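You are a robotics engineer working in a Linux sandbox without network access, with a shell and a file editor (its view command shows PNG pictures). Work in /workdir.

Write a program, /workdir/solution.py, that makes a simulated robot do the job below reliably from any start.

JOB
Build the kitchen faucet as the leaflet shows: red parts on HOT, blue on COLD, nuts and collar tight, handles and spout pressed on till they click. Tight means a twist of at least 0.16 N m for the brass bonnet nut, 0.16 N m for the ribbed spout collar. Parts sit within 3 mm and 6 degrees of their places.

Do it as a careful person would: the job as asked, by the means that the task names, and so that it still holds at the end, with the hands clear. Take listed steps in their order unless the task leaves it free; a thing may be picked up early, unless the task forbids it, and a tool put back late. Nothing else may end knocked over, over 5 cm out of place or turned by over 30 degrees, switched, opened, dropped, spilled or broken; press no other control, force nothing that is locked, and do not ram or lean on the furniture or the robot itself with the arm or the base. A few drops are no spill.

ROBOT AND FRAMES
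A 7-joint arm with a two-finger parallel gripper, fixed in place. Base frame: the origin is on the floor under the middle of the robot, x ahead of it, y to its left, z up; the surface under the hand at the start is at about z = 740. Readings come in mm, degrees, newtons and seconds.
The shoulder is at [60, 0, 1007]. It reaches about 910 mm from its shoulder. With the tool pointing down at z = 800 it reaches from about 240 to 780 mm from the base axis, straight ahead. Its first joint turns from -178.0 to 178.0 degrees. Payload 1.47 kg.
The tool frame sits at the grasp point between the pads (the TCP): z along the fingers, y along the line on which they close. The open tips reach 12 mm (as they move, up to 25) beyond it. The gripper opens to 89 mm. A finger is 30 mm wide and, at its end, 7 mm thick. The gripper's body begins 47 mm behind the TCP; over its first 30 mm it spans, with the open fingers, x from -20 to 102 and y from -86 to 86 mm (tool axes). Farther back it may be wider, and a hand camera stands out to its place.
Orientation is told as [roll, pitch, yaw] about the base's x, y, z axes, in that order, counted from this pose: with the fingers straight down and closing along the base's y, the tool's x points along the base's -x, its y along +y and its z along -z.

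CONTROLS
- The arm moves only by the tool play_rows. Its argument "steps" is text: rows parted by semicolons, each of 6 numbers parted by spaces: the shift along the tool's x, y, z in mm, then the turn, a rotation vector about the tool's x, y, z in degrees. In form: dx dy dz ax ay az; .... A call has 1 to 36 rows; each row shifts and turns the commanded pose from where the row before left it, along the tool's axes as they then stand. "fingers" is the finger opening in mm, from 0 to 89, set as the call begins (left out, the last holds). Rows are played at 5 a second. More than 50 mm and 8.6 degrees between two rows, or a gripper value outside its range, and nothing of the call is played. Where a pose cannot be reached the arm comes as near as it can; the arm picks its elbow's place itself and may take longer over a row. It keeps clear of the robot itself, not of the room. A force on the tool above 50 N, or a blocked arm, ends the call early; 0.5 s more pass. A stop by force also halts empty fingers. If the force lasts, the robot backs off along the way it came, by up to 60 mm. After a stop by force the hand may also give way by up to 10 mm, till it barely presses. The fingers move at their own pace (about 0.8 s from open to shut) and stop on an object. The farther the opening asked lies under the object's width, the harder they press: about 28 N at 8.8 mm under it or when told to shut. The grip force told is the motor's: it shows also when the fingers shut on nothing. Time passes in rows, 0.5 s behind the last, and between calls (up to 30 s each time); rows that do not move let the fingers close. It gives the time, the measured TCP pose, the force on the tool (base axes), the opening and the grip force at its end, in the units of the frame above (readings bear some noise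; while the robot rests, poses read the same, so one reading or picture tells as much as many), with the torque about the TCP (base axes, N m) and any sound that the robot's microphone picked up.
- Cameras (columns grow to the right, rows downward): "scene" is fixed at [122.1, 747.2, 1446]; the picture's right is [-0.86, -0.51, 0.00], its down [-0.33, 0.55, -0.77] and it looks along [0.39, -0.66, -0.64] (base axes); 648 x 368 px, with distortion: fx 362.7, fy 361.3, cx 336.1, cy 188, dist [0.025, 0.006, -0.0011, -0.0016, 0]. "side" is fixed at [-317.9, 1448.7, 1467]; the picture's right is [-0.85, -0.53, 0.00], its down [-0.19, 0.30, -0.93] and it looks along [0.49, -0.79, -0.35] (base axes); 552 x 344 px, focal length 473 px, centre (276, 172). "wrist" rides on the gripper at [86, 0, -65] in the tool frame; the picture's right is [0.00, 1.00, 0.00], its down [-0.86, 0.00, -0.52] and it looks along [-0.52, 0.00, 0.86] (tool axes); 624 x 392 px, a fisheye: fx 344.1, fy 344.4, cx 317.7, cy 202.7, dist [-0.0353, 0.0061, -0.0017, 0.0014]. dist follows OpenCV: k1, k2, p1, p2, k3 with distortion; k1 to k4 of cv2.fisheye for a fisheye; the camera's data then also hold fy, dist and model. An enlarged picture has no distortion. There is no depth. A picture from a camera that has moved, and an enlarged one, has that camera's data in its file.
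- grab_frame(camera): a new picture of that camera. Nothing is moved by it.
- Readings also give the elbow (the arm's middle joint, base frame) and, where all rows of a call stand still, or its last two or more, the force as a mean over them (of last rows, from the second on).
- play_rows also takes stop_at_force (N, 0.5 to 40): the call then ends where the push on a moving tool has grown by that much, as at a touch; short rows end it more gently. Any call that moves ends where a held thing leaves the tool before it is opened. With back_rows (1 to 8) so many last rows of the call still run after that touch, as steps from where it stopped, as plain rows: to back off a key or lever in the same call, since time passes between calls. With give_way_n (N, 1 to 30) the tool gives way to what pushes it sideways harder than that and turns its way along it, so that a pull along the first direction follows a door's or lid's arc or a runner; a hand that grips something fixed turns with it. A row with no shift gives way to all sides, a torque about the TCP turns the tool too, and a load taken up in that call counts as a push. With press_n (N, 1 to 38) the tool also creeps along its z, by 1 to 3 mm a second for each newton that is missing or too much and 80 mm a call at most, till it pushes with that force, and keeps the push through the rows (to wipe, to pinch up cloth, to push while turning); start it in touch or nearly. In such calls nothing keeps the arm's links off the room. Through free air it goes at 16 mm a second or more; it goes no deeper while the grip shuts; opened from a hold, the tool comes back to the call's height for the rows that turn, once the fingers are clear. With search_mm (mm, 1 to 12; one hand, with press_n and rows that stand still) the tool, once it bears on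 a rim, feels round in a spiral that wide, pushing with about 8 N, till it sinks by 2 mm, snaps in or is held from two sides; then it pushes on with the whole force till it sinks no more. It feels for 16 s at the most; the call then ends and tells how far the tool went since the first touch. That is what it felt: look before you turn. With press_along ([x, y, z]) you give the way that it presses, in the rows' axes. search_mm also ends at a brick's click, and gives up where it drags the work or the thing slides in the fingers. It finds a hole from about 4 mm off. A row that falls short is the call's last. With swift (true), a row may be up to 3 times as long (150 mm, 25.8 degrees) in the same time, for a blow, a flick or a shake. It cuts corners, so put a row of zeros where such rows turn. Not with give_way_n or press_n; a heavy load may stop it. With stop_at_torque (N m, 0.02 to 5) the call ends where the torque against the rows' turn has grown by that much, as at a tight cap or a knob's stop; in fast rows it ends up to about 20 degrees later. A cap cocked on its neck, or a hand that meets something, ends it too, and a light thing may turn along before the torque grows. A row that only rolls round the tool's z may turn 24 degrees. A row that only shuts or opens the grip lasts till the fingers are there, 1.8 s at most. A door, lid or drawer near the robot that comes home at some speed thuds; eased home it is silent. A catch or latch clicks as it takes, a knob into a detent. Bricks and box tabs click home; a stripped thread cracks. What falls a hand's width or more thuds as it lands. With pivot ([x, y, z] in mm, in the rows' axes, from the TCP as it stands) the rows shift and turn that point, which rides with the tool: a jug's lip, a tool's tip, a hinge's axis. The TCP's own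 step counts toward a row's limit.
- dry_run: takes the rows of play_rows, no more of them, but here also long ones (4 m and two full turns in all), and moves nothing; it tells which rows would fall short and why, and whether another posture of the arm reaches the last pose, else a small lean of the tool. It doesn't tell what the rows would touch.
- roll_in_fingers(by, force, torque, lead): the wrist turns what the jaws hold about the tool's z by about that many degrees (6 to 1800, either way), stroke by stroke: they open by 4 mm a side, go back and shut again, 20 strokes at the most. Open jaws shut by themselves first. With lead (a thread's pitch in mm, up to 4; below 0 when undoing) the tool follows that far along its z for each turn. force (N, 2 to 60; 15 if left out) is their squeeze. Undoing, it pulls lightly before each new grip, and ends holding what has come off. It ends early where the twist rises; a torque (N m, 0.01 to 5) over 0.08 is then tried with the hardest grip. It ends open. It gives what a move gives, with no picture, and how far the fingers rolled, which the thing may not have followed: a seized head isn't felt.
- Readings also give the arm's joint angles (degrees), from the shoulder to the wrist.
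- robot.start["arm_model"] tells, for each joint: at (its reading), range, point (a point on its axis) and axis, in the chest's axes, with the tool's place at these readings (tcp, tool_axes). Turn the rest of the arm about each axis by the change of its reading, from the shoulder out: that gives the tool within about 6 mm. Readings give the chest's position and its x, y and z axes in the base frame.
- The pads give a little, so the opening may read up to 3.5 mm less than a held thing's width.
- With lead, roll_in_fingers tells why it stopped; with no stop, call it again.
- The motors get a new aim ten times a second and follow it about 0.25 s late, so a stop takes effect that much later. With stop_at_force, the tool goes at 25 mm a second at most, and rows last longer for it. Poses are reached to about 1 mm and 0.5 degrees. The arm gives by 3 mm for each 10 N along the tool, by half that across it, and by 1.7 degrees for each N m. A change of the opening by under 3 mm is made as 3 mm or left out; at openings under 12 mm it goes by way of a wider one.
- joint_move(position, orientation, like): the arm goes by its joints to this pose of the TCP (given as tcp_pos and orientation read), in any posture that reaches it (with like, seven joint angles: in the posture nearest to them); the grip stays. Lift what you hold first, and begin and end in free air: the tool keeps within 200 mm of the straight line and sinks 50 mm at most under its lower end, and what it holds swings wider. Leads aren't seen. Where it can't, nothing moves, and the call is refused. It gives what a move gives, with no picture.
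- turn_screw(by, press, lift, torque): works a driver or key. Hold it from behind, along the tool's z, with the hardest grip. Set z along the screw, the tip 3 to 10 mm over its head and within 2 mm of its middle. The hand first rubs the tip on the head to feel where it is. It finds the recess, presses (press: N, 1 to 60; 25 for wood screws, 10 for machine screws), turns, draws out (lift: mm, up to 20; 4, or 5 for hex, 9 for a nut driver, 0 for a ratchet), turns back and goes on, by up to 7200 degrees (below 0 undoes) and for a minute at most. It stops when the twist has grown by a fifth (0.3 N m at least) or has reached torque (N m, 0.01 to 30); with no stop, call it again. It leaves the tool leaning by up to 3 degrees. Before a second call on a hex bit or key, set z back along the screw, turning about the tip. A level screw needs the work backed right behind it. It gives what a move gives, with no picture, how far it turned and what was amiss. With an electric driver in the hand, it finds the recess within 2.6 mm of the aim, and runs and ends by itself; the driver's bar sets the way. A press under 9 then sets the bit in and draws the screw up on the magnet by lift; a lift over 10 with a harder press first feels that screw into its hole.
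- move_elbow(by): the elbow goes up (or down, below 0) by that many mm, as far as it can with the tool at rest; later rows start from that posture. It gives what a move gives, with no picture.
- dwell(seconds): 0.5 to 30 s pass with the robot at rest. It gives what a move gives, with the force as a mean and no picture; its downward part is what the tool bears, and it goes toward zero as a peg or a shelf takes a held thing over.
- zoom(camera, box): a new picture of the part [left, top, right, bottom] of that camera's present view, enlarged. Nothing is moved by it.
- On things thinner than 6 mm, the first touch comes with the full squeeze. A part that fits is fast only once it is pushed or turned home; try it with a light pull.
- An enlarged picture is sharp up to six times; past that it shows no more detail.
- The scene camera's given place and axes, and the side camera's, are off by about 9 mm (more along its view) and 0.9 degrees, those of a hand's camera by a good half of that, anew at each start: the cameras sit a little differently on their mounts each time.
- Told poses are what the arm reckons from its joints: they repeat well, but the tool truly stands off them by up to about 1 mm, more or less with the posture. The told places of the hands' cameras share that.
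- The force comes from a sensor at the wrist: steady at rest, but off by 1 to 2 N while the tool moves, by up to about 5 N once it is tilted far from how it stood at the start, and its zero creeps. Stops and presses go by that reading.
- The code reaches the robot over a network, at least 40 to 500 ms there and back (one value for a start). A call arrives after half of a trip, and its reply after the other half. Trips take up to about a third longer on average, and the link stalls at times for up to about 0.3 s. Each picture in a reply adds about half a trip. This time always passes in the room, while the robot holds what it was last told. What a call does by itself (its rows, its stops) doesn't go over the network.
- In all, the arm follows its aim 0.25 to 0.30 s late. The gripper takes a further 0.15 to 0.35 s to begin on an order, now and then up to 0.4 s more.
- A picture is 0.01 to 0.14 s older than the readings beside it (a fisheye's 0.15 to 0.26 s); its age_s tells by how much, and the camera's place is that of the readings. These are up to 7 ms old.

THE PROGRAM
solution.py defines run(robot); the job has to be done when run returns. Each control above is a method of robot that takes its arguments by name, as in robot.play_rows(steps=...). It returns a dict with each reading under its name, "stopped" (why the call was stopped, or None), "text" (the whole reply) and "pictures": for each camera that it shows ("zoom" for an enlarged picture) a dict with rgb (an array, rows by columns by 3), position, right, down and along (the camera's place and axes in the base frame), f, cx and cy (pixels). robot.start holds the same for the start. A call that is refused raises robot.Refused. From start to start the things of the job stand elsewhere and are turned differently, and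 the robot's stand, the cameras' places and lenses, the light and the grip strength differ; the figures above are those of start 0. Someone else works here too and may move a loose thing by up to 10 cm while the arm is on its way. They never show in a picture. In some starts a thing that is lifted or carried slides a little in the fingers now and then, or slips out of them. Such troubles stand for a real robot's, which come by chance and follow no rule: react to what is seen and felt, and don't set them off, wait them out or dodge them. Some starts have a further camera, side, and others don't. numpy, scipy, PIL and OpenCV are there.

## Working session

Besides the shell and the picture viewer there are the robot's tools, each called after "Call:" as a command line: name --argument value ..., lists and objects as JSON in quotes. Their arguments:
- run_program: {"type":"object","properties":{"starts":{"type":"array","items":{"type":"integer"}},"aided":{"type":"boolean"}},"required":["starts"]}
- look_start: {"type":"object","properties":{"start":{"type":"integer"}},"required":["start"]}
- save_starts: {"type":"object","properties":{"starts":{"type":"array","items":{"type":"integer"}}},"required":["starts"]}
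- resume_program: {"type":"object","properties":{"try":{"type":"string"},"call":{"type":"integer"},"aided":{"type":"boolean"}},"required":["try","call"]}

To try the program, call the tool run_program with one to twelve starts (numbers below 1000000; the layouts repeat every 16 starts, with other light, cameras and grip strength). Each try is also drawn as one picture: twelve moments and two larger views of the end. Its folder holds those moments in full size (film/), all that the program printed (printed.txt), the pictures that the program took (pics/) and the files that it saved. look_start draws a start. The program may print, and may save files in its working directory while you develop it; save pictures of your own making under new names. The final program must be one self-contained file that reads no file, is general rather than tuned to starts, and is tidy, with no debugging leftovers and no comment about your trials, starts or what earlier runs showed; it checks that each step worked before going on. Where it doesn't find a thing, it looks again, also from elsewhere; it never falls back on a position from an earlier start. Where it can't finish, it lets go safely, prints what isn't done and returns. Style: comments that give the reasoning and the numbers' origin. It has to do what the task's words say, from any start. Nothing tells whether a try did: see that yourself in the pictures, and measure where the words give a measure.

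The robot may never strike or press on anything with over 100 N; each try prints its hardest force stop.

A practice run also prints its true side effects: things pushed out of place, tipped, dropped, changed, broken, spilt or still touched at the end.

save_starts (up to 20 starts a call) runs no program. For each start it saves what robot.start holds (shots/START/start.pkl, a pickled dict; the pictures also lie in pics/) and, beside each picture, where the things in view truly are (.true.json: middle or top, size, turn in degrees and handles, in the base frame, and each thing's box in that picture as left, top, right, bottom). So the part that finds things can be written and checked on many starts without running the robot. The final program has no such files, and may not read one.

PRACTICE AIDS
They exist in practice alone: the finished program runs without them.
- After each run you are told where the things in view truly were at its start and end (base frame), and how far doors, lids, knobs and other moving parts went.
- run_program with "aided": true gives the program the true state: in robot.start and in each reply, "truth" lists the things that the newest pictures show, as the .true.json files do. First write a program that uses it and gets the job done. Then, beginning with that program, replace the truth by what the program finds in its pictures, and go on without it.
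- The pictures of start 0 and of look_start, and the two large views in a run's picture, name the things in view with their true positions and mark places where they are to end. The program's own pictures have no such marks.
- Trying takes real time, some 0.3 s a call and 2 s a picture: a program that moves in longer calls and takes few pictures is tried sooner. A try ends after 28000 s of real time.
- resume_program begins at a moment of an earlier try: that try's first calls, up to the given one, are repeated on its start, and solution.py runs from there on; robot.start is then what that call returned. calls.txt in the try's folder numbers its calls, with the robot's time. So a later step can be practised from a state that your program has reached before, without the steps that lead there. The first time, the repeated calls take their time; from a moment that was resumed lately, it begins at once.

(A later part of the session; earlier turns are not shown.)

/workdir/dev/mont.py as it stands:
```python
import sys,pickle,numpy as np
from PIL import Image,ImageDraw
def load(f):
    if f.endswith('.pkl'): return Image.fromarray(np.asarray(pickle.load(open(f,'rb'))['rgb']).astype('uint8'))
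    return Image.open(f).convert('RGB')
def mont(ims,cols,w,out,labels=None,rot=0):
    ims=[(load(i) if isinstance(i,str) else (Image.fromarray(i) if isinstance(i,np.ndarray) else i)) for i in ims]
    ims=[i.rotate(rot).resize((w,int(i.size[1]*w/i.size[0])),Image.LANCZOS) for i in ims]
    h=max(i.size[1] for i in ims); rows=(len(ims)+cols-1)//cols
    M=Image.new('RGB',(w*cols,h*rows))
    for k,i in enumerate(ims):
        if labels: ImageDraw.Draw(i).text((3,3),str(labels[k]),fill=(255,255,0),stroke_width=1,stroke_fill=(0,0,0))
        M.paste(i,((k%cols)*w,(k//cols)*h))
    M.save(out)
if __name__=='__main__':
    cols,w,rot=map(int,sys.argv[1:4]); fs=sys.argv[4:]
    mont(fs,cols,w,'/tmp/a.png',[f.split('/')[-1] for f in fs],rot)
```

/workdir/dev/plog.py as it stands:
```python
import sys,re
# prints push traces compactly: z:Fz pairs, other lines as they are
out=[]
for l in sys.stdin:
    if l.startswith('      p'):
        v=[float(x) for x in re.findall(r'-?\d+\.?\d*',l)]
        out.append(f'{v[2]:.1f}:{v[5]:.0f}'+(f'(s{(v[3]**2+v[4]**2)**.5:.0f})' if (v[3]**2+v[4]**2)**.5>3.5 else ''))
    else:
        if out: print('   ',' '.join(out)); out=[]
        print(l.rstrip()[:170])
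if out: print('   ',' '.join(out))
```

```bash
cd /workdir; for s in 38 44 45 46; do echo == $s; python3 dev/plog.py < runs/028_start$s/log.txt | cut -c1-190 | head -48; done
```

```text
== 38
close calibration 8 [0.15 0.16 1.21] [ 0.24  0.03 -0.99 -0.15 -0.1   0.14] [-1.38 -7.16 -7.3  -0.    0.24  0.07] [0.86]
CK survey call 80 t 151.2 real 364
grip plate 44.8 (20, 56, 70, np.float64(35.0))
grip plate 44.8 (20, 56, 70, np.float64(35.0))
close plate 23 1.43 [-0.34  1.24  0.  ] 0.2
!! plate: the hand met something on its way to the plate
    reach_in < take < mount < fit_part
  ## at failure 165.5 [185.4, 458.8, 847.6] [0.6, 20.2, 161.6] F [0.0, 0.2, -0.6] M [-0.03, -0.01, -0.03] gap 69.9
grip plate 41.7 (20, 56, 70, np.float64(35.0))
grip plate 41.7 (20, 56, 70, np.float64(35.0))
close plate 24 0.09 [-4.08 -2.67  0.  ] 1.5
grip plate 31.5 (-10, 56, 70, np.float64(25.0))
close plate 28 1.61 [-0.37 -0.98  0.  ] 0.2
  ## play_rows 202.2 [172.8, 492.4, 806.3] [0.1, -10.2, -19.0] F [0.0, -0.3, -1.1] M [0.05, -0.02, -0.01] gap 43.9 ['stopped in row 4: the held thing left the tool; the c
!! plate: the plate slipped out of the fingers
    call < _call2 < play < straight < take < mount < fit_part
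  ## at failure 202.2 [172.8, 492.4, 806.3] [0.1, -10.2, -19.0] F [0.0, -0.3, -1.1] M [0.05, -0.02, -0.01] gap 43.9 ['stopped in row 4: the held thing left the tool; the 
grip plate 14.0 (0, 56, 70, np.float64(7.5))
grip plate 14.0 (0, 56, 70, np.float64(7.5))
close plate 32 1.79 [-1.15 -0.29  0.  ] 0.1
  in hand plate 33 1.75 [0.77 0.7 ] [ 0.26 -0.22  0.43] [-0.   -0.02 -0.  ]
  ## play_rows 244.0 [369.5, 464.2, 901.7] [0.1, -0.2, -45.3] F [-0.1, -0.1, -2.4] M [0.07, 0.02, -0.01] gap 56.0 ['out of reach, approached as far as the arm can: row 2 
  ## play_rows 245.9 [368.5, 463.6, 901.9] [0.0, -0.2, -45.2] F [-0.1, -0.1, -1.9] M [0.07, 0.02, -0.02] gap 56.0 ['out of reach, approached as far as the arm can: row 1 
!! plate: the arm fell short
    travel < bring_over < mount < fit_part
  ## at failure 247.4 [368.3, 463.5, 901.9] [0.1, -0.2, -45.2] F [0.3, 0.0, -2.4] M [0.04, 0.07, -0.02] gap 56.0 ['out of reach, approached as far as the arm can: row 1']
  ## play_rows 248.3 [368.8, 464.9, 901.9] [0.2, -0.2, -45.2] F [0.3, -0.3, -1.8] M [0.09, 0.07, -0.02] gap 56.0 ['out of reach, approached as far as the arm can: row 1 (
!! plate: the arm fell short
    travel < bring_over < mount < fit_part
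  ## at failure 249.3 [368.8, 464.9, 902.3] [0.1, -0.1, -45.2] F [0.3, -0.4, -2.2] M [0.11, 0.07, -0.01] gap 56.0 ['out of reach, approached as far as the arm can: row 1'
  in hand plate 34 1.52 [0.69 0.63] [-0.09 -0.08 -0.08] [-0.   -0.04 -0.  ]
    -55.7:2
grip plate 6.0 (0, 56, 70, np.float64(0.0))
grip plate 6.0 (0, 56, 70, np.float64(0.0))
close plate 36 1.79 [0.28 0.19 0.  ] 0.1
  in hand plate 37 1.69 [0.74 0.67] [ 0.09 -0.04  0.53] [-0.   -0.18 -0.  ]
  ## play_rows 285.6 [342.2, 471.5, 938.9] [0.3, 0.3, -45.2] F [0.1, -0.2, -2.1] M [0.06, 0.03, -0.02] gap 56.0 ['out of reach, approached as far as the arm can: row 6 (r
  ## play_rows 286.7 [341.7, 471.9, 939.6] [0.4, 0.3, -45.1] F [0.3, -0.4, -2.3] M [0.09, 0.05, -0.02] gap 56.0 ['out of reach, approached as far as the arm can: row 1']
!! plate: play_rows was refused: row 1 steps farther than a row can; nothing moved
    call < _call2 < play < travel < bring_over < mount < fit_part
  ## at failure 286.7 [341.7, 471.9, 939.6] [0.4, 0.3, -45.1] F [0.3, -0.4, -2.3] M [0.09, 0.05, -0.02] gap 56.0 ['out of reach, approached as far as the arm can: row 1']
  ## play_rows 287.9 [344.6, 471.9, 936.6] [0.5, 0.3, -45.1] F [-0.2, -0.2, -2.5] M [0.06, -0.02, -0.02] gap 56.0 ['out of reach, approached as far as the arm can: row 1 
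!! plate: the arm fell short
    travel < bring_over < mount < fit_part
  ## at failure 288.9 [344.7, 471.7, 936.3] [0.5, 0.3, -45.1] F [0.2, -0.1, -2.3] M [0.05, 0.04, -0.01] gap 56.0 ['out of reach, approached as far as the arm can: row 1']
  in hand plate 38 1.48 [0.66 0.6 ] [-0.08 -0.03 -0.1 ] [-0.   -0.07 -0.  ]
    -57.3:3
grip plate 5.9 (0, 56, 70, np.float64(0.0))
== 44
!! stopped: not found: bell, red handle, blue handle
!! not done: plate, red cartridge, blue cartridge, nut, nut, collar, bell, bell, red handle, blue handle, spout
== 45
close calibration 8 [0.11 0.07 1.66] [-0.46 -0.17 -1.06 -0.18  0.07 -0.08] [-0.66  2.78 -2.11  0.42  0.58 -0.2 ] [0.84]
CK survey call 92 t 174.4 real 373
grip plate 57.8 (10, 56, 70, np.float64(25.0))
drag [-20.    -0.01   0.  ] []
close plate 26 1.55 [-1.25  1.17  0.  ] 0.1
dragged 1.5 [ 0.58 -0.79  0.  ] (np.float64(0.9851432438678267), 0.033578217284659616)
grip plate 21.2 (0, 56, 70, np.float64(15.0))
grip plate 21.2 (0, 56, 70, np.float64(15.0))
close plate 29 1.62 [-0.13 -0.08  0.  ] 0.0
  in hand plate 30 1.7 [0.78 0.7 ] [ 0.91 -0.19  0.01] [-0.   -0.06  0.  ]
  ## play_rows 227.1 [608.7, 20.4, 939.1] [0.2, 0.2, -93.4] F [-0.2, -0.4, -1.4] M [0.01, -0.03, 0.01] gap 56.0 ['out of reach, approached as far as the arm can: row 6 (r
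  ## play_rows 229.0 [610.3, 21.3, 936.6] [0.3, 0.1, -92.9] F [-0.2, -0.1, -1.6] M [-0.04, -0.03, 0.0] gap 56.0 ['out of reach, approached as far as the arm can: row 1 (r
!! plate: the arm fell short
    travel < bring_over < mount < fit_part
  ## at failure 230.2 [610.3, 21.4, 936.7] [0.3, 0.1, -92.9] F [0.0, -0.2, -1.5] M [-0.03, -0.01, 0.0] gap 56.0 ['out of reach, approached as far as the arm can: row 1']
  ## play_rows 231.1 [613.9, 22.7, 928.7] [0.7, 0.3, -92.4] F [-0.2, -0.3, -1.4] M [-0.01, -0.03, 0.0] gap 56.0 ['out of reach, approached as far as the arm can: row 1 (r
  ## play_rows 233.0 [617.1, 23.7, 921.5] [1.0, 0.2, -91.9] F [0.0, -0.2, -1.7] M [-0.02, -0.01, 0.0] gap 56.0 ['out of reach, approached as far as the arm can: row 1 (ro
  in hand plate 31 1.33 [0.59 0.54] [-0.06 -0.03  0.04] [0.   0.26 0.  ]
  ## play_rows 236.0 [619.8, 24.9, 911.2] [1.1, 0.1, -91.4] F [-0.1, -0.1, -1.6] M [-0.05, -0.03, 0.0] gap 56.0 ['out of reach, approached as far as the arm can: row 1 (r
  ## play_rows 236.9 [621.3, 25.1, 906.0] [1.1, 0.0, -90.9] F [0.0, -0.2, -1.5] M [-0.02, 0.0, 0.0] gap 56.0 ['out of reach, approached as far as the arm can: row 1 (row 
  ## play_rows 237.8 [622.1, 25.3, 902.6] [1.1, 0.0, -90.9] F [-0.1, -0.4, -1.3] M [0.0, -0.02, 0.0] gap 56.0 ['out of reach, approached as far as the arm can: row 1 (row
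  ## play_rows 238.7 [622.9, 25.7, 899.9] [1.1, 0.0, -90.9] F [0.0, -0.2, -1.4] M [-0.02, -0.01, 0.0] gap 56.0 ['out of reach, approached as far as the arm can: row 1 (ro
  ## play_rows 239.6 [623.2, 25.7, 898.2] [1.1, 0.0, -90.9] F [-0.1, -0.2, -1.6] M [-0.03, -0.01, 0.01] gap 56.0 ['out of reach, approached as far as the arm can: row 1 (
  ## play_rows 240.6 [623.2, 25.5, 895.8] [1.0, 0.0, -90.6] F [0.1, -0.4, -1.5] M [-0.01, 0.01, 0.01] gap 56.0 ['out of reach, approached as far as the arm can: row 1 (ro
  ## play_rows 241.5 [623.9, 26.1, 894.2] [1.1, -0.1, -90.4] F [-0.1, 0.0, -1.5] M [-0.05, -0.02, 0.0] gap 56.0 ['out of reach, approached as far as the arm can: row 1 (r
  ## play_rows 242.3 [623.9, 26.1, 894.0] [1.1, 0.0, -90.4] F [-0.3, -0.2, -1.6] M [-0.02, -0.05, 0.0] gap 56.0 ['out of reach, approached as far as the arm can: row 1 (r
  ## play_rows 243.2 [624.8, 26.6, 893.3] [1.2, -0.1, -90.4] F [0.0, -0.1, -1.4] M [-0.04, 0.0, 0.0] gap 56.0 ['out of reach, approached as far as the arm can: row 1 (row
  ## play_rows 244.2 [625.6, 25.7, 892.4] [1.4, 0.1, -90.5] F [-0.1, 0.1, -2.1] M [-0.06, -0.03, 0.0] gap 56.0 ['out of reach, approached as far as the arm can: row 1 (ro
  ## play_rows 245.1 [625.9, 25.8, 892.9] [1.5, 0.1, -90.5] F [0.0, -0.6, -1.4] M [0.02, 0.01, 0.0] gap 56.0 ['out of reach, approached as far as the arm can: row 1 (row 
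  ## play_rows 246.1 [626.5, 26.5, 891.8] [1.5, 0.1, -90.5] F [-0.1, -0.4, -1.5] M [0.0, -0.02, 0.01] gap 56.0 ['out of reach, approached as far as the arm can: row 1 (ro
  ## play_rows 247.0 [626.5, 26.9, 890.9] [1.5, 0.1, -90.4] F [-0.3, -0.2, -1.8] M [-0.03, -0.05, 0.0] gap 56.0 ['out of reach, approached as far as the arm can: row 1 (r
  ## play_rows 247.8 [626.7, 26.7, 890.5] [1.5, 0.1, -90.4] F [-0.2, -0.1, -1.7] M [-0.04, -0.02, 0.0] gap 56.0 ['out of reach, approached as far as the arm can: row 1 (r
  ## play_rows 248.8 [626.9, 26.8, 890.3] [1.6, 0.1, -90.5] F [0.2, -0.3, -1.6] M [-0.01, 0.02, 0.0] gap 56.0 ['out of reach, approached as far as the arm can: row 1 (row
  ## play_rows 249.7 [626.7, 27.0, 889.7] [1.5, 0.1, -90.5] F [0.0, -0.3, -1.7] M [-0.02, 0.01, 0.0] gap 56.0 ['out of reach, approached as far as the arm can: row 1 (row
  ## play_rows 250.6 [626.8, 27.0, 889.2] [1.5, 0.0, -89.9] F [0.0, -0.3, -1.7] M [-0.01, -0.01, 0.01] gap 56.0 ['out of reach, approached as far as the arm can: row 1 (r
  ## play_rows 251.5 [626.8, 27.0, 889.2] [1.5, 0.0, -90.0] F [-0.1, -0.2, -1.7] M [-0.03, -0.01, 0.0] gap 56.0 ['out of reach, approached as far as the arm can: row 1 (r
  ## play_rows 252.4 [627.1, 27.1, 888.6] [1.5, 0.0, -90.0] F [0.0, -0.4, -1.7] M [0.0, -0.01, 0.0] gap 56.0 ['out of reach, approached as far as the arm can: row 1 (row 
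  ## play_rows 253.4 [626.9, 27.0, 887.5] [1.4, 0.0, -89.9] F [-0.2, -0.3, -1.8] M [0.0, -0.02, 0.01] gap 56.0 ['out of reach, approached as far as the arm can: row 1 (ro
  ## play_rows 254.3 [626.7, 27.6, 886.9] [1.3, -0.1, -90.3] F [-0.2, -0.4, -1.7] M [0.0, -0.03, 0.0] gap 56.0 ['out of reach, approached as far as the arm can: row 1 (ro
  ## play_rows 255.2 [626.7, 27.1, 886.9] [1.4, -0.2, -90.3] F [0.0, -0.4, -1.7] M [0.0, -0.01, 0.0] gap 56.0 ['out of reach, approached as far as the arm can: row 1 (row
    35.7:2 35.7:2 34.7:2 34.1:3
foot plate 0 34.3
  in hand plate 32 1.28 [0.59 0.53] [ 0.03 -0.03  0.05] [0.   0.46 0.  ]
  ## play_rows 263.7 [626.6, 26.4, 886.9] [1.2, -0.2, -90.2] F [-0.1, -0.1, -1.9] M [-0.03, -0.02, 0.0] gap 56.0 ['out of reach, approached as far as the arm can: row 1 (
  ## play_rows 264.6 [626.5, 26.4, 887.0] [1.2, -0.2, -90.2] F [-0.1, -0.3, -1.7] M [0.0, -0.02, 0.0] gap 56.0 ['out of reach, approached as far as the arm can: row 1 (ro
  ## play_rows 265.5 [626.5, 26.4, 886.9] [1.2, -0.2, -90.2] F [0.0, -0.2, -1.8] M [-0.02, -0.01, 0.0] gap 56.0 ['out of reach, approached as far as the arm can: row 1 (r
  ## play_rows 266.4 [626.5, 26.4, 886.9] [1.2, -0.2, -90.2] F [0.0, -0.5, -1.8] M [0.02, -0.02, 0.0] gap 56.0 ['out of reach, approached as far as the arm can: row 1 (ro
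  ## play_rows 267.2 [627.3, 26.9, 887.3] [1.4, -0.3, -90.3] F [0.1, -0.4, -1.6] M [0.01, 0.01, 0.0] gap 56.0 ['out of reach, approached as far as the arm can: row 1 (row
== 46
  ## play_rows 145.8 [578.4, 131.3, 989.4] [-0.7, 33.3, -157.9] F [-0.6, 0.5, 0.1] M [-0.07, -0.07, -0.09] gap 88.7 ['out of reach, approached as far as the arm can: row 
!! stopped: the arm fell short
  ## play_rows 147.8 [570.8, 128.3, 996.8] [-1.2, 31.8, -158.2] F [-0.6, 0.4, -0.1] M [-0.05, -0.09, -0.07] gap 88.7 ['out of reach, approached as far as the arm can: row
!! could not stand clear: the arm fell short
!! not done: plate, red cartridge, blue cartridge, nut, nut, collar, bell, bell, red handle, blue handle, spout
```

```bash
cd /workdir && for s in 38 45 46 42; do grep -m2 'out of reach' runs/028_start$s/log.txt | cut -c1-400; done; grep -v '^      p\|^stroke\|in hand\|out of reach' runs/028_start42/log.txt | tail -32 | cut -c1-170; tail -22 runs/028_start46/calls.txt | paste -sd' '
```

```text
  ## play_rows 244.0 [369.5, 464.2, 901.7] [0.1, -0.2, -45.3] F [-0.1, -0.1, -2.4] M [0.07, 0.02, -0.01] gap 56.0 ['out of reach, approached as far as the arm can: row 2 (row 2: the arm is stretched; short by 16.0 mm and 0.0 degrees)']
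  ## play_rows 245.9 [368.5, 463.6, 901.9] [0.0, -0.2, -45.2] F [-0.1, -0.1, -1.9] M [0.07, 0.02, -0.02] gap 56.0 ['out of reach, approached as far as the arm can: row 1 (row 1: the arm is stretched; short by 42.0 mm and 0.0 degrees)']
  ## play_rows 227.1 [608.7, 20.4, 939.1] [0.2, 0.2, -93.4] F [-0.2, -0.4, -1.4] M [0.01, -0.03, 0.01] gap 56.0 ['out of reach, approached as far as the arm can: row 6 (row 6: joint 6 at its end (1 is at the shoulder); short by 23.0 mm and 3.0 degrees)']
  ## play_rows 229.0 [610.3, 21.3, 936.6] [0.3, 0.1, -92.9] F [-0.2, -0.1, -1.6] M [-0.04, -0.03, 0.0] gap 56.0 ['out of reach, approached as far as the arm can: row 1 (row 1: joint 6 at its end (1 is at the shoulder); short by 27.0 mm and 3.0 degrees)']
  ## play_rows 145.8 [578.4, 131.3, 989.4] [-0.7, 33.3, -157.9] F [-0.6, 0.5, 0.1] M [-0.07, -0.07, -0.09] gap 88.7 ['out of reach, approached as far as the arm can: row 11 (row 11: joint 1, 5 at its end (1 is at the shoulder); short by 8.0 mm and 7.0 degrees)']
  ## play_rows 147.8 [570.8, 128.3, 996.8] [-1.2, 31.8, -158.2] F [-0.6, 0.4, -0.1] M [-0.05, -0.09, -0.07] gap 88.7 ['out of reach, approached as far as the arm can: row 1 (row 1: joint 1, 5 at its end (1 is at the shoulder); short by 21.0 mm and 4.0 degrees)']
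  ## play_rows 1169.5 [741.3, 29.6, 941.1] [0.0, 37.5, 149.2] F [1.3, -0.2, -0.1] M [-0.02, 0.15, -0.08] gap 88.7 ['out of reach, approached as far as the arm can: row 4 (row 4: the arm is stretched; short by 30.0 mm and 8.0 degrees)']
  ## at failure 1170.5 [741.4, 31.6, 941.6] [0.1, 37.6, 149.4] F [1.2, 0.3, -0.4] M [-0.06, 0.12, -0.09] gap 88.7 ['out of reach, approached as far as the arm can: row 1']
foot blue handle 0 52.1
pushed blue handle 52.0 0
inspect blue handle 91 2.24 [-0.1   0.2  52.31] 179.8
  ## play_rows 1119.2 [651.6, 97.7, 928.4] [0.1, 1.1, -164.8] F [0.5, -0.8, 22.7] M [-0.1, 0.29, 0.0] gap 0.0 ['heard: snap']
pressed blue handle 50.8 1
inspect blue handle 92 2.04 [ 0.08 -0.23 51.17] 179.8
CK step10 call 796 t 1126.3 real 2312
grip spout 52.5 (45, 18, 42, 45)
grip spout 52.5 (45, 18, 42, 45)
hidden spout
!! spout: the hand met something on its way to the spout
    reach_in < take < mount < fit_part
  ## at failure 1135.5 [762.2, 19.9, 954.8] [-1.2, 46.3, -106.0] F [-0.9, 3.9, 10.1] M [0.03, 0.0, 0.19] gap 43.5 
grip spout 52.5 (45, 18, 42, 45)
grip spout 52.5 (45, 18, 42, 45)
close spout 94 0.56 [-0.26 -0.19  0.02] 0.8
!! spout: the arm fell short
    travel < tour < seek < approach < take < mount < fit_part
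!! spout: the arm fell short
    travel < tour < seek < fit_part
!! spout: the arm fell short
    travel < tour < seek < fit_part
!! spout: the arm fell short
    travel < tour < seek < fit_part
!! spout: the arm fell short
    travel < tour < seek < fit_part
!! spout: the arm fell short
    travel < tour < seek < fit_part
!! spout: the arm fell short
    travel < tour < seek < fit_part
!! stopped: the arm fell short
!! not done: spout
47 83.3 s dwell 48 83.7 s grab_frame 49 85.2 s play_rows 50 87.8 s play_rows 51 89.0 s play_rows 52 90.3 s dwell 53 90.5 s grab_frame 54 124.0 s play_rows 55 125.3 s dwell 56 125.6 s grab_frame 57 131.0 s play_rows 58 132.3 s dwell 59 132.5 s grab_frame 60 137.3 s play_rows 61 139.2 s move_elbow 62 140.2 s play_rows 63 141.5 s dwell 64 141.8 s grab_frame 65 145.8 s play_rows 66 146.8 s move_elbow 67 147.8 s play_rows 68 148.9 s move_elbow
```

```bash
cd /workdir && ls runs/028_start38/film runs/028_start46/film | paste -sd' '; python3 - <<'E'
import sys; sys.path.insert(0,'/workdir/dev')
from mont import mont
import cv2,glob
ims=[];lab=[]
for s,ks in ((38,(7,8)),(45,(5,6)),(46,(10,11))):
    fs=sorted(glob.glob(f'/workdir/runs/028_start{s}/film/*'))
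    for k in ks: ims.append(cv2.imread(fs[k])[...,::-1].copy()); lab.append(f'{s} {fs[k].split("/")[-1]}')
mont(ims,2,600,'/tmp/a.png',lab)
E
```

```text
runs/028_start38/film: 00_0s.png 01_21s.png 02_38s.png 03_57s.png 04_72s.png 05_125s.png 06_158s.png 07_186s.png 08_223s.png 09_266s.png 10_313s.png 11_354s.png  runs/028_start46/film: 00_0s.png 01_16s.png 02_23s.png 03_34s.png 04_47s.png 05_60s.png 06_66s.png 07_79s.png 08_89s.png 09_131s.png 10_139s.png 11_149s.png
```

View /tmp/a.png

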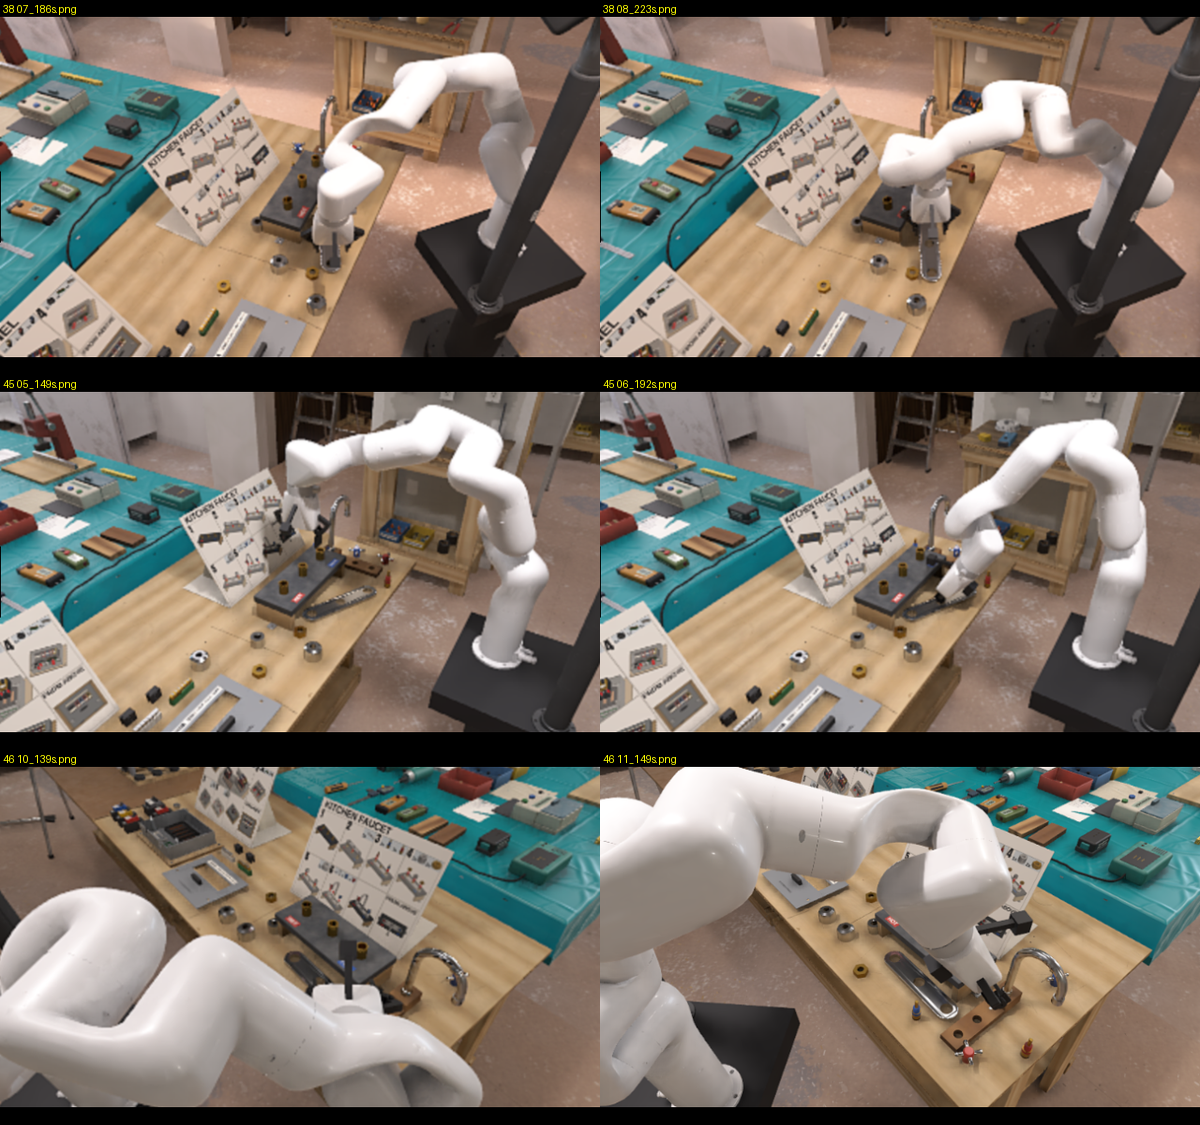

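```bash
cd /workdir && f(){ grep -v '^      p\|^stroke\|out of reach\|^grip\|^CK' | cut -c1-150; }; echo 32; awk '/CK step8/{f=1} /CK step9/{f=0} f' runs/028_start32/log.txt | f; echo 40; awk '/CK step10/{f=1} f' runs/028_start40/log.txt | f;  grep -B4 -A6 'fingers stopped' runs/028_start40/log.txt | f; echo 42; awk '/CK step9/{f=1} /foot blue handle/{f=0} f' runs/028_start42/log.txt | f; grep -m1 -B4 -A8 'met something' runs/028_start42/log.txt | f; echo; grep -h 'inspect spout\|inspect.*handle' runs/028*/log.txt | awk '{print $2,$(NF-1),$NF}' | paste -sd' '; grep -h -A3 '^tighten' runs/028*/log.txt | grep '^tighten\|^screwed' | sed 's/tighten//; s/\[ *-\?[0-9.]* *-\?[0-9.]* *0\. *\]$//' | tr -s ' ' | paste -sd' ' | cut -c1-2200
```

```text
32
close red handle 77 1.58 [-0.32 -0.34  0.  ] 3.3
  in hand red handle 78 1.89 [0.21 0.37] [-3.04  0.41 -1.3 ] [ 0.   27.38  0.  ]
  in hand red handle 79 2.22 [0.43 0.39] [ 0.11  0.04 -0.12] [-0.   -0.03 -0.  ]
foot red handle 0 52.4
pushed red handle 47.1 0
inspect red handle 80 2.07 [ 0.17  0.04 52.09] 82.8
  ## play_rows 1099.6 [529.6, 210.7, 927.2] [0.0, 0.7, -150.0] F [-1.0, 0.8, 19.4] M [-0.11, 0.14, 0.0] gap 0.0 ['heard: snap']
pressed red handle 50.2 1
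inspect red handle 81 1.66 [ 0.44 -0.21 51.12] 82.7
40
close spout 91 1.62 [ 1.92 -0.34 -5.2 ] 1.9
close spout 92 1.87 [ 0.56  0.23 -0.11] 0.2
  in hand spout 93 1.87 [0.53 0.49] [ 1.15 -0.02 -4.79] [ 0. -0.  0.]
  in hand spout 94 1.97 [0.59 0.49] [-0.65 -0.   -0.03] [ 0.    0.94 -0.  ]
foot spout 0 9.2
  ## play_rows 1050.2 [437.9, 381.2, 981.9] [-0.1, -0.8, -135.2] F [9.6, 9.6, 18.3] M [-0.54, 0.17, -0.13] gap 18.8 ['heard: snap']
pushed spout 8.4 1
inspect spout 95 1.98 [ 0.32 -0.32  8.01] -179.6
!! the faucet is built
close nut 45 2.11 [ 0.68 -0.81  0.  ] 0.3
!! nut: the fingers stopped at 22.0 mm, which is not the nut
    take < mount < fit_part
  ## at failure 410.2 [418.0, 663.7, 848.6] [-0.2, 9.9, -121.9] F [0.4, -0.5, -0.3] M [0.06, 0.07, 0.01] gap 48.1 
close nut 47 0.08 [2.   0.29 0.  ] 9.6
42
close blue handle 85 1.95 [ 0.56 -0.17  0.  ] 0.5
!! blue handle: the fingers stopped at 30.8 mm, which is not the blue handle
    take < mount < fit_part
  ## at failure 1021.3 [579.8, -4.1, 864.7] [-0.2, 20.1, -147.1] F [1.0, 0.1, -0.1] M [0.0, 0.15, 0.02] gap 58.3 
close blue handle 86 1.99 [-1.78  0.45  0.  ] 0.1
!! blue handle: the fingers stopped at 32.9 mm, which is not the blue handle
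    take < mount < fit_part
  ## at failure 1036.6 [579.8, -5.9, 863.1] [0.1, 19.9, -146.8] F [0.9, 0.0, -0.2] M [0.0, 0.14, 0.01] gap 58.7 
close blue handle 87 1.98 [-2.16  0.36  0.  ] 0.2
close blue handle 88 2.32 [-0.03  0.12  0.  ] 0.1
  in hand blue handle 89 2.63 [0.68 0.61] [ 0.26 -0.04  0.21] [ 0. -0.  0.]
  in hand blue handle 90 1.77 [0.66 0.6 ] [-0.01  0.17 -0.01] [-0.   -0.03  0.  ]
drag [-14.14 -14.14   0.  ] []
close plate 25 1.89 [-0.18  0.02  0.  ] 0.3
!! plate: the hand met something on its way to the plate
    reach_in < draw_out < make_room < mount < fit_part
  ## at failure 169.2 [425.3, 94.1, 852.6] [0.2, 29.9, -134.7] F [1.1, -0.3, -0.2] M [0.03, 0.13, 0.07] gap 0.0 
drag [-14.14 -14.14   0.  ] []
close plate 27 0.05 [4.21 2.57 0.  ] 0.8
close plate 31 1.8 [-0.74  0.25  0.  ] 0.1
drag [-56.57 -28.29   0.  ] []

red 52.09] 82.8 red 51.12] 82.7 blue 52.04] 89.4 blue 50.86] 89.7 spout 12.29] -179.5 red 52.45] 89.8 red ] 90.0 blue 52.31] -90.6 blue ] -90.4 spout 12.73] 179.6 red ] 89.9 red 51.24] 90.2 blue 52.62] -0.5 blue 51.05] -0.3 spout 11.88] -179.6 red 52.43] 89.7 red 51.24] 90.0 blue 52.36] 90.3 blue 51.11] 90.4 spout 13.04] -179.0 red 52.46] 89.5 red 50.93] 89.8 blue 50.81] -89.9 spout 8.01] -179.6 red 52.56] -0.3 red 51.54] -0.0 blue 52.79] -0.0 blue 51.11] 0.2 spout 14.34] -179.6 red 52.19] -0.5 red 51.21] -0.6 blue 52.31] 179.8 blue 51.17] 179.8 red 52.18] 89.8 red 51.14] 89.8 blue 52.44] 89.9 blue 51.21] 90.1 spout 13.59] -179.5
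 [0. 0.04 0. 0.03 0.03 0.04 0.04 0.54] 37.6 screwed nut 1111   [0.21 0.82] 34.7 screwed nut 1111   [-0.3 0.29] 37.6 screwed collar 1078   [-0.17 0.04 0.04 0.04 0.04 0.55] 34.0 screwed nut 1086   [0.1 0.66] 34.0 screwed nut 1081   [-0.1 0.76] 37.2 screwed collar 1076   [0.41] 34.6 screwed nut 1110   [-0.18 0.04 0.04 0.11 0.69] 33.8 screwed nut 1082   [-0.31 0.3 ] 38.0 screwed collar 1079   [0.19 0.81] 35.1 screwed nut 1145   [-0.21 0.3 ] 34.1 screwed nut 1080   [0.19 0.21 0.22 0.23 0.25 0.25 0.26 0.26 0.26 0.26] 37.2 screwed collar 1088   [-0.13 0.51] 33.9 screwed nut 1081   [-0.3 0.28] 33.9 screwed nut 1079   [-0.29 0.31] 37.1 screwed collar 1078   [0.38] 34.0 screwed nut 1111   [-0.29 0.3 ] 34.0 screwed nut 1078   [-0.11 0.57] 37.2 screwed collar 1077   [-0.3 0.29] 34.0 screwed nut 1077   [0.21 0.73] 35.1 screwed nut 1111   [-0.3 0.3] 36.9 screwed collar 1079   [-0.27 0.3 ] 34.1 screwed nut 1079   [-0.2 0.51] 34.1 screwed nut 1081   [-0.3 0.29] 37.7 screwed collar 1078 
```

```bash
cd /workdir; wc -l dev/src/*; cat dev/build.sh; cat dev/hooks.py
```

```text
  107 dev/src/10_head.py
  186 dev/src/20_solids.py
  171 dev/src/30_shapes.py
  229 dev/src/40_vision.py
   86 dev/src/45_finding.py
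  291 dev/src/50_motion.py
  226 dev/src/60_bench.py
   71 dev/src/70_grips.py
  330 dev/src/80_hand.py
  248 dev/src/90_job.py
 1945 total
#!/bin/bash
# build.sh: development build with logging; build.sh final: without
cd /workdir; cat dev/src/*.py > dev/prog.py
if [ "$1" = final ]; then grep -vE '^\s*trace(_[a-z]+)?\(' dev/prog.py | sed 's/make_job(robot)/Job(robot)/' > solution.py
else cat dev/prog.py dev/hooks.py "$@" > solution.py; fi
python3 -m py_compile solution.py

# ---- dev hooks
import pickle as _pk, time as _tm
_N=[0]
_look=Arm.look
def _look2(self,*a,**k):
    v=_look(self,*a,**k); _N[0]+=1
    d={k:getattr(v,k) for k in ('told','focal','centre','fisheye','tool')}
    d.update(gap=self.gap,mount=self.mount.copy(),png=cv2.imencode('.png',v.rgb)[1],load=self.load and (self.load[0].kind,self.load[0].colour,self.load[1]),
             things=[(t.kind,t.colour,t.frame,t.mounted) for t in _JOB[0].things])
    _pk.dump(d,open('view%03d.pkl'%_N[0],'wb')); v.number=_N[0]
    return v
Arm.look=_look2
_call=Arm.call
_STD=('clock','tcp_pos','orientation','ft_force','moment','finger_gap','finger_force','joint angles','elbow','chest position','chest axes',"joints allow a turn about the tool's z of",'stops so far','mean force')
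def _extra(r): return [l[:200] for l in r['text'].split('\n') if l.split(':')[0] not in _STD and 'as much as was asked' not in l and 'amount asked' not in l]
def _call2(self,control,**k):
    try: _call(self,control,**k)
    finally:
        if _extra(self.reading) and control not in ('move_elbow','joint_move'): show(self,control)
Arm.call=_call2
_LOG=open('log.txt','w',buffering=1)
def trace(*a):
    if not (a[0]=='grip' and a[-1] is None): print(*a,file=_LOG)
_print=print
def print(*a,**k):
    _print(*a,**k)
    if 'file' not in k: _print('!!',*a,file=_LOG)
def show(arm,tag=''):
    r=arm.reading
    trace('  ##',tag,r['clock'],r['tcp_pos'],r['orientation'],'F',r['ft_force'],'M',r['moment'],'gap',r['finger_gap'],_extra(r) or '')
np.set_printoptions(precision=2,suppress=True,linewidth=200)
class Counting:
    def __init__(s,robot,n=0): s._r=robot; s.n=n; s.start=robot.start; s.Refused=robot.Refused
    def __getattr__(s,k):
        f=getattr(s._r,k)
        def g(**a):
            r=f(**a); s.n+=1; return r
        return g
_JOB=[None]; _REF=[np.zeros(3)]; _T0=_tm.time()
def make_job(robot):
    _JOB[0]=Job(Counting(robot)); return _JOB[0]
def trace_line(b,part):
    a=b.arm; _REF[0]=carry(inverse(b.deck.frame),(a.pose@a.load[1])[:3,3] if a.load else a.pose[:3,3]-(tip_reach(0)+part.shape.height)*UP)-carry(inverse(b.deck.frame),a.pose[:3,3])-(0,part.post,0)
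def trace_push(a,line,load):
    D=_JOB[0].deck.frame
    trace('      p',np.round(carry(inverse(D),a.pose[:3,3])+_REF[0],1),np.round(D[:3,:3].T@load,1),round(apart(a.pose,line)[1],1))
def trace_hold(thing,view,frame,was,pads,found,m):
    move=inverse(pads)@frame@inverse(was)@pads
    trace('  in hand',thing,view.number,round(m,2),np.array([f[0] for f in found]),move[:3,3],Rotation.from_matrix(move[:3,:3]).as_rotvec(degrees=True))
def trace_fail(b):
    import traceback; trace('   ',' < '.join(f.name for f in traceback.extract_tb(__import__('sys').exc_info()[2])[::-1])); show(b.arm,'at failure')
def trace_ck(b,name):
    a=b.arm; r,o=a.robot,a.obstacles; a.robot=a.obstacles=None; sh=b.axis_shifts; b.axis_shifts=dict(sh); rd=a.reading; a.reading=None
    class P(_pk.Pickler):
        def persistent_id(s,x): return ('shape',[k for k,v in SHAPES.items() if v is x][0]) if isinstance(x,Shape) else ('cls',x.__name__) if x in (Job,Arm,Thing,Kinematics) else None
    P.persistent_id=lambda s,x:(('shape',[k for k,v in SHAPES.items() if v is x][0]) if isinstance(x,Shape) else ('cls',x.__name__) if isinstance(x,type) and x.__name__ in ('Job','Arm','Thing','Kinematics') else None)
    P(open('ck_%s.pkl'%name,'wb')).dump((b,r.n,_N[0]))
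    a.robot,a.obstacles,b.axis_shifts,a.reading=r,o,sh,rd
    trace('CK',name,'call',r.n,'t',rd['clock'],'real',round(_tm.time()-_T0))
def restore(robot,path):
    class U(_pk.Unpickler):
        def persistent_load(s,p): return SHAPES[p[1]] if p[0]=='shape' else globals()[p[1]]
    b,n,_N[0]=U(open(path,'rb')).load(); a=b.arm; a.robot=Counting(robot,n); a.obstacles=b.solids
    a.reading=robot.start if 'tcp_pos' in robot.start else a.robot.dwell(seconds=.5)
    sh=collections.defaultdict(lambda:np.zeros(3)); sh.update(b.axis_shifts); b.axis_shifts=sh; _JOB[0]=b
    return b
```

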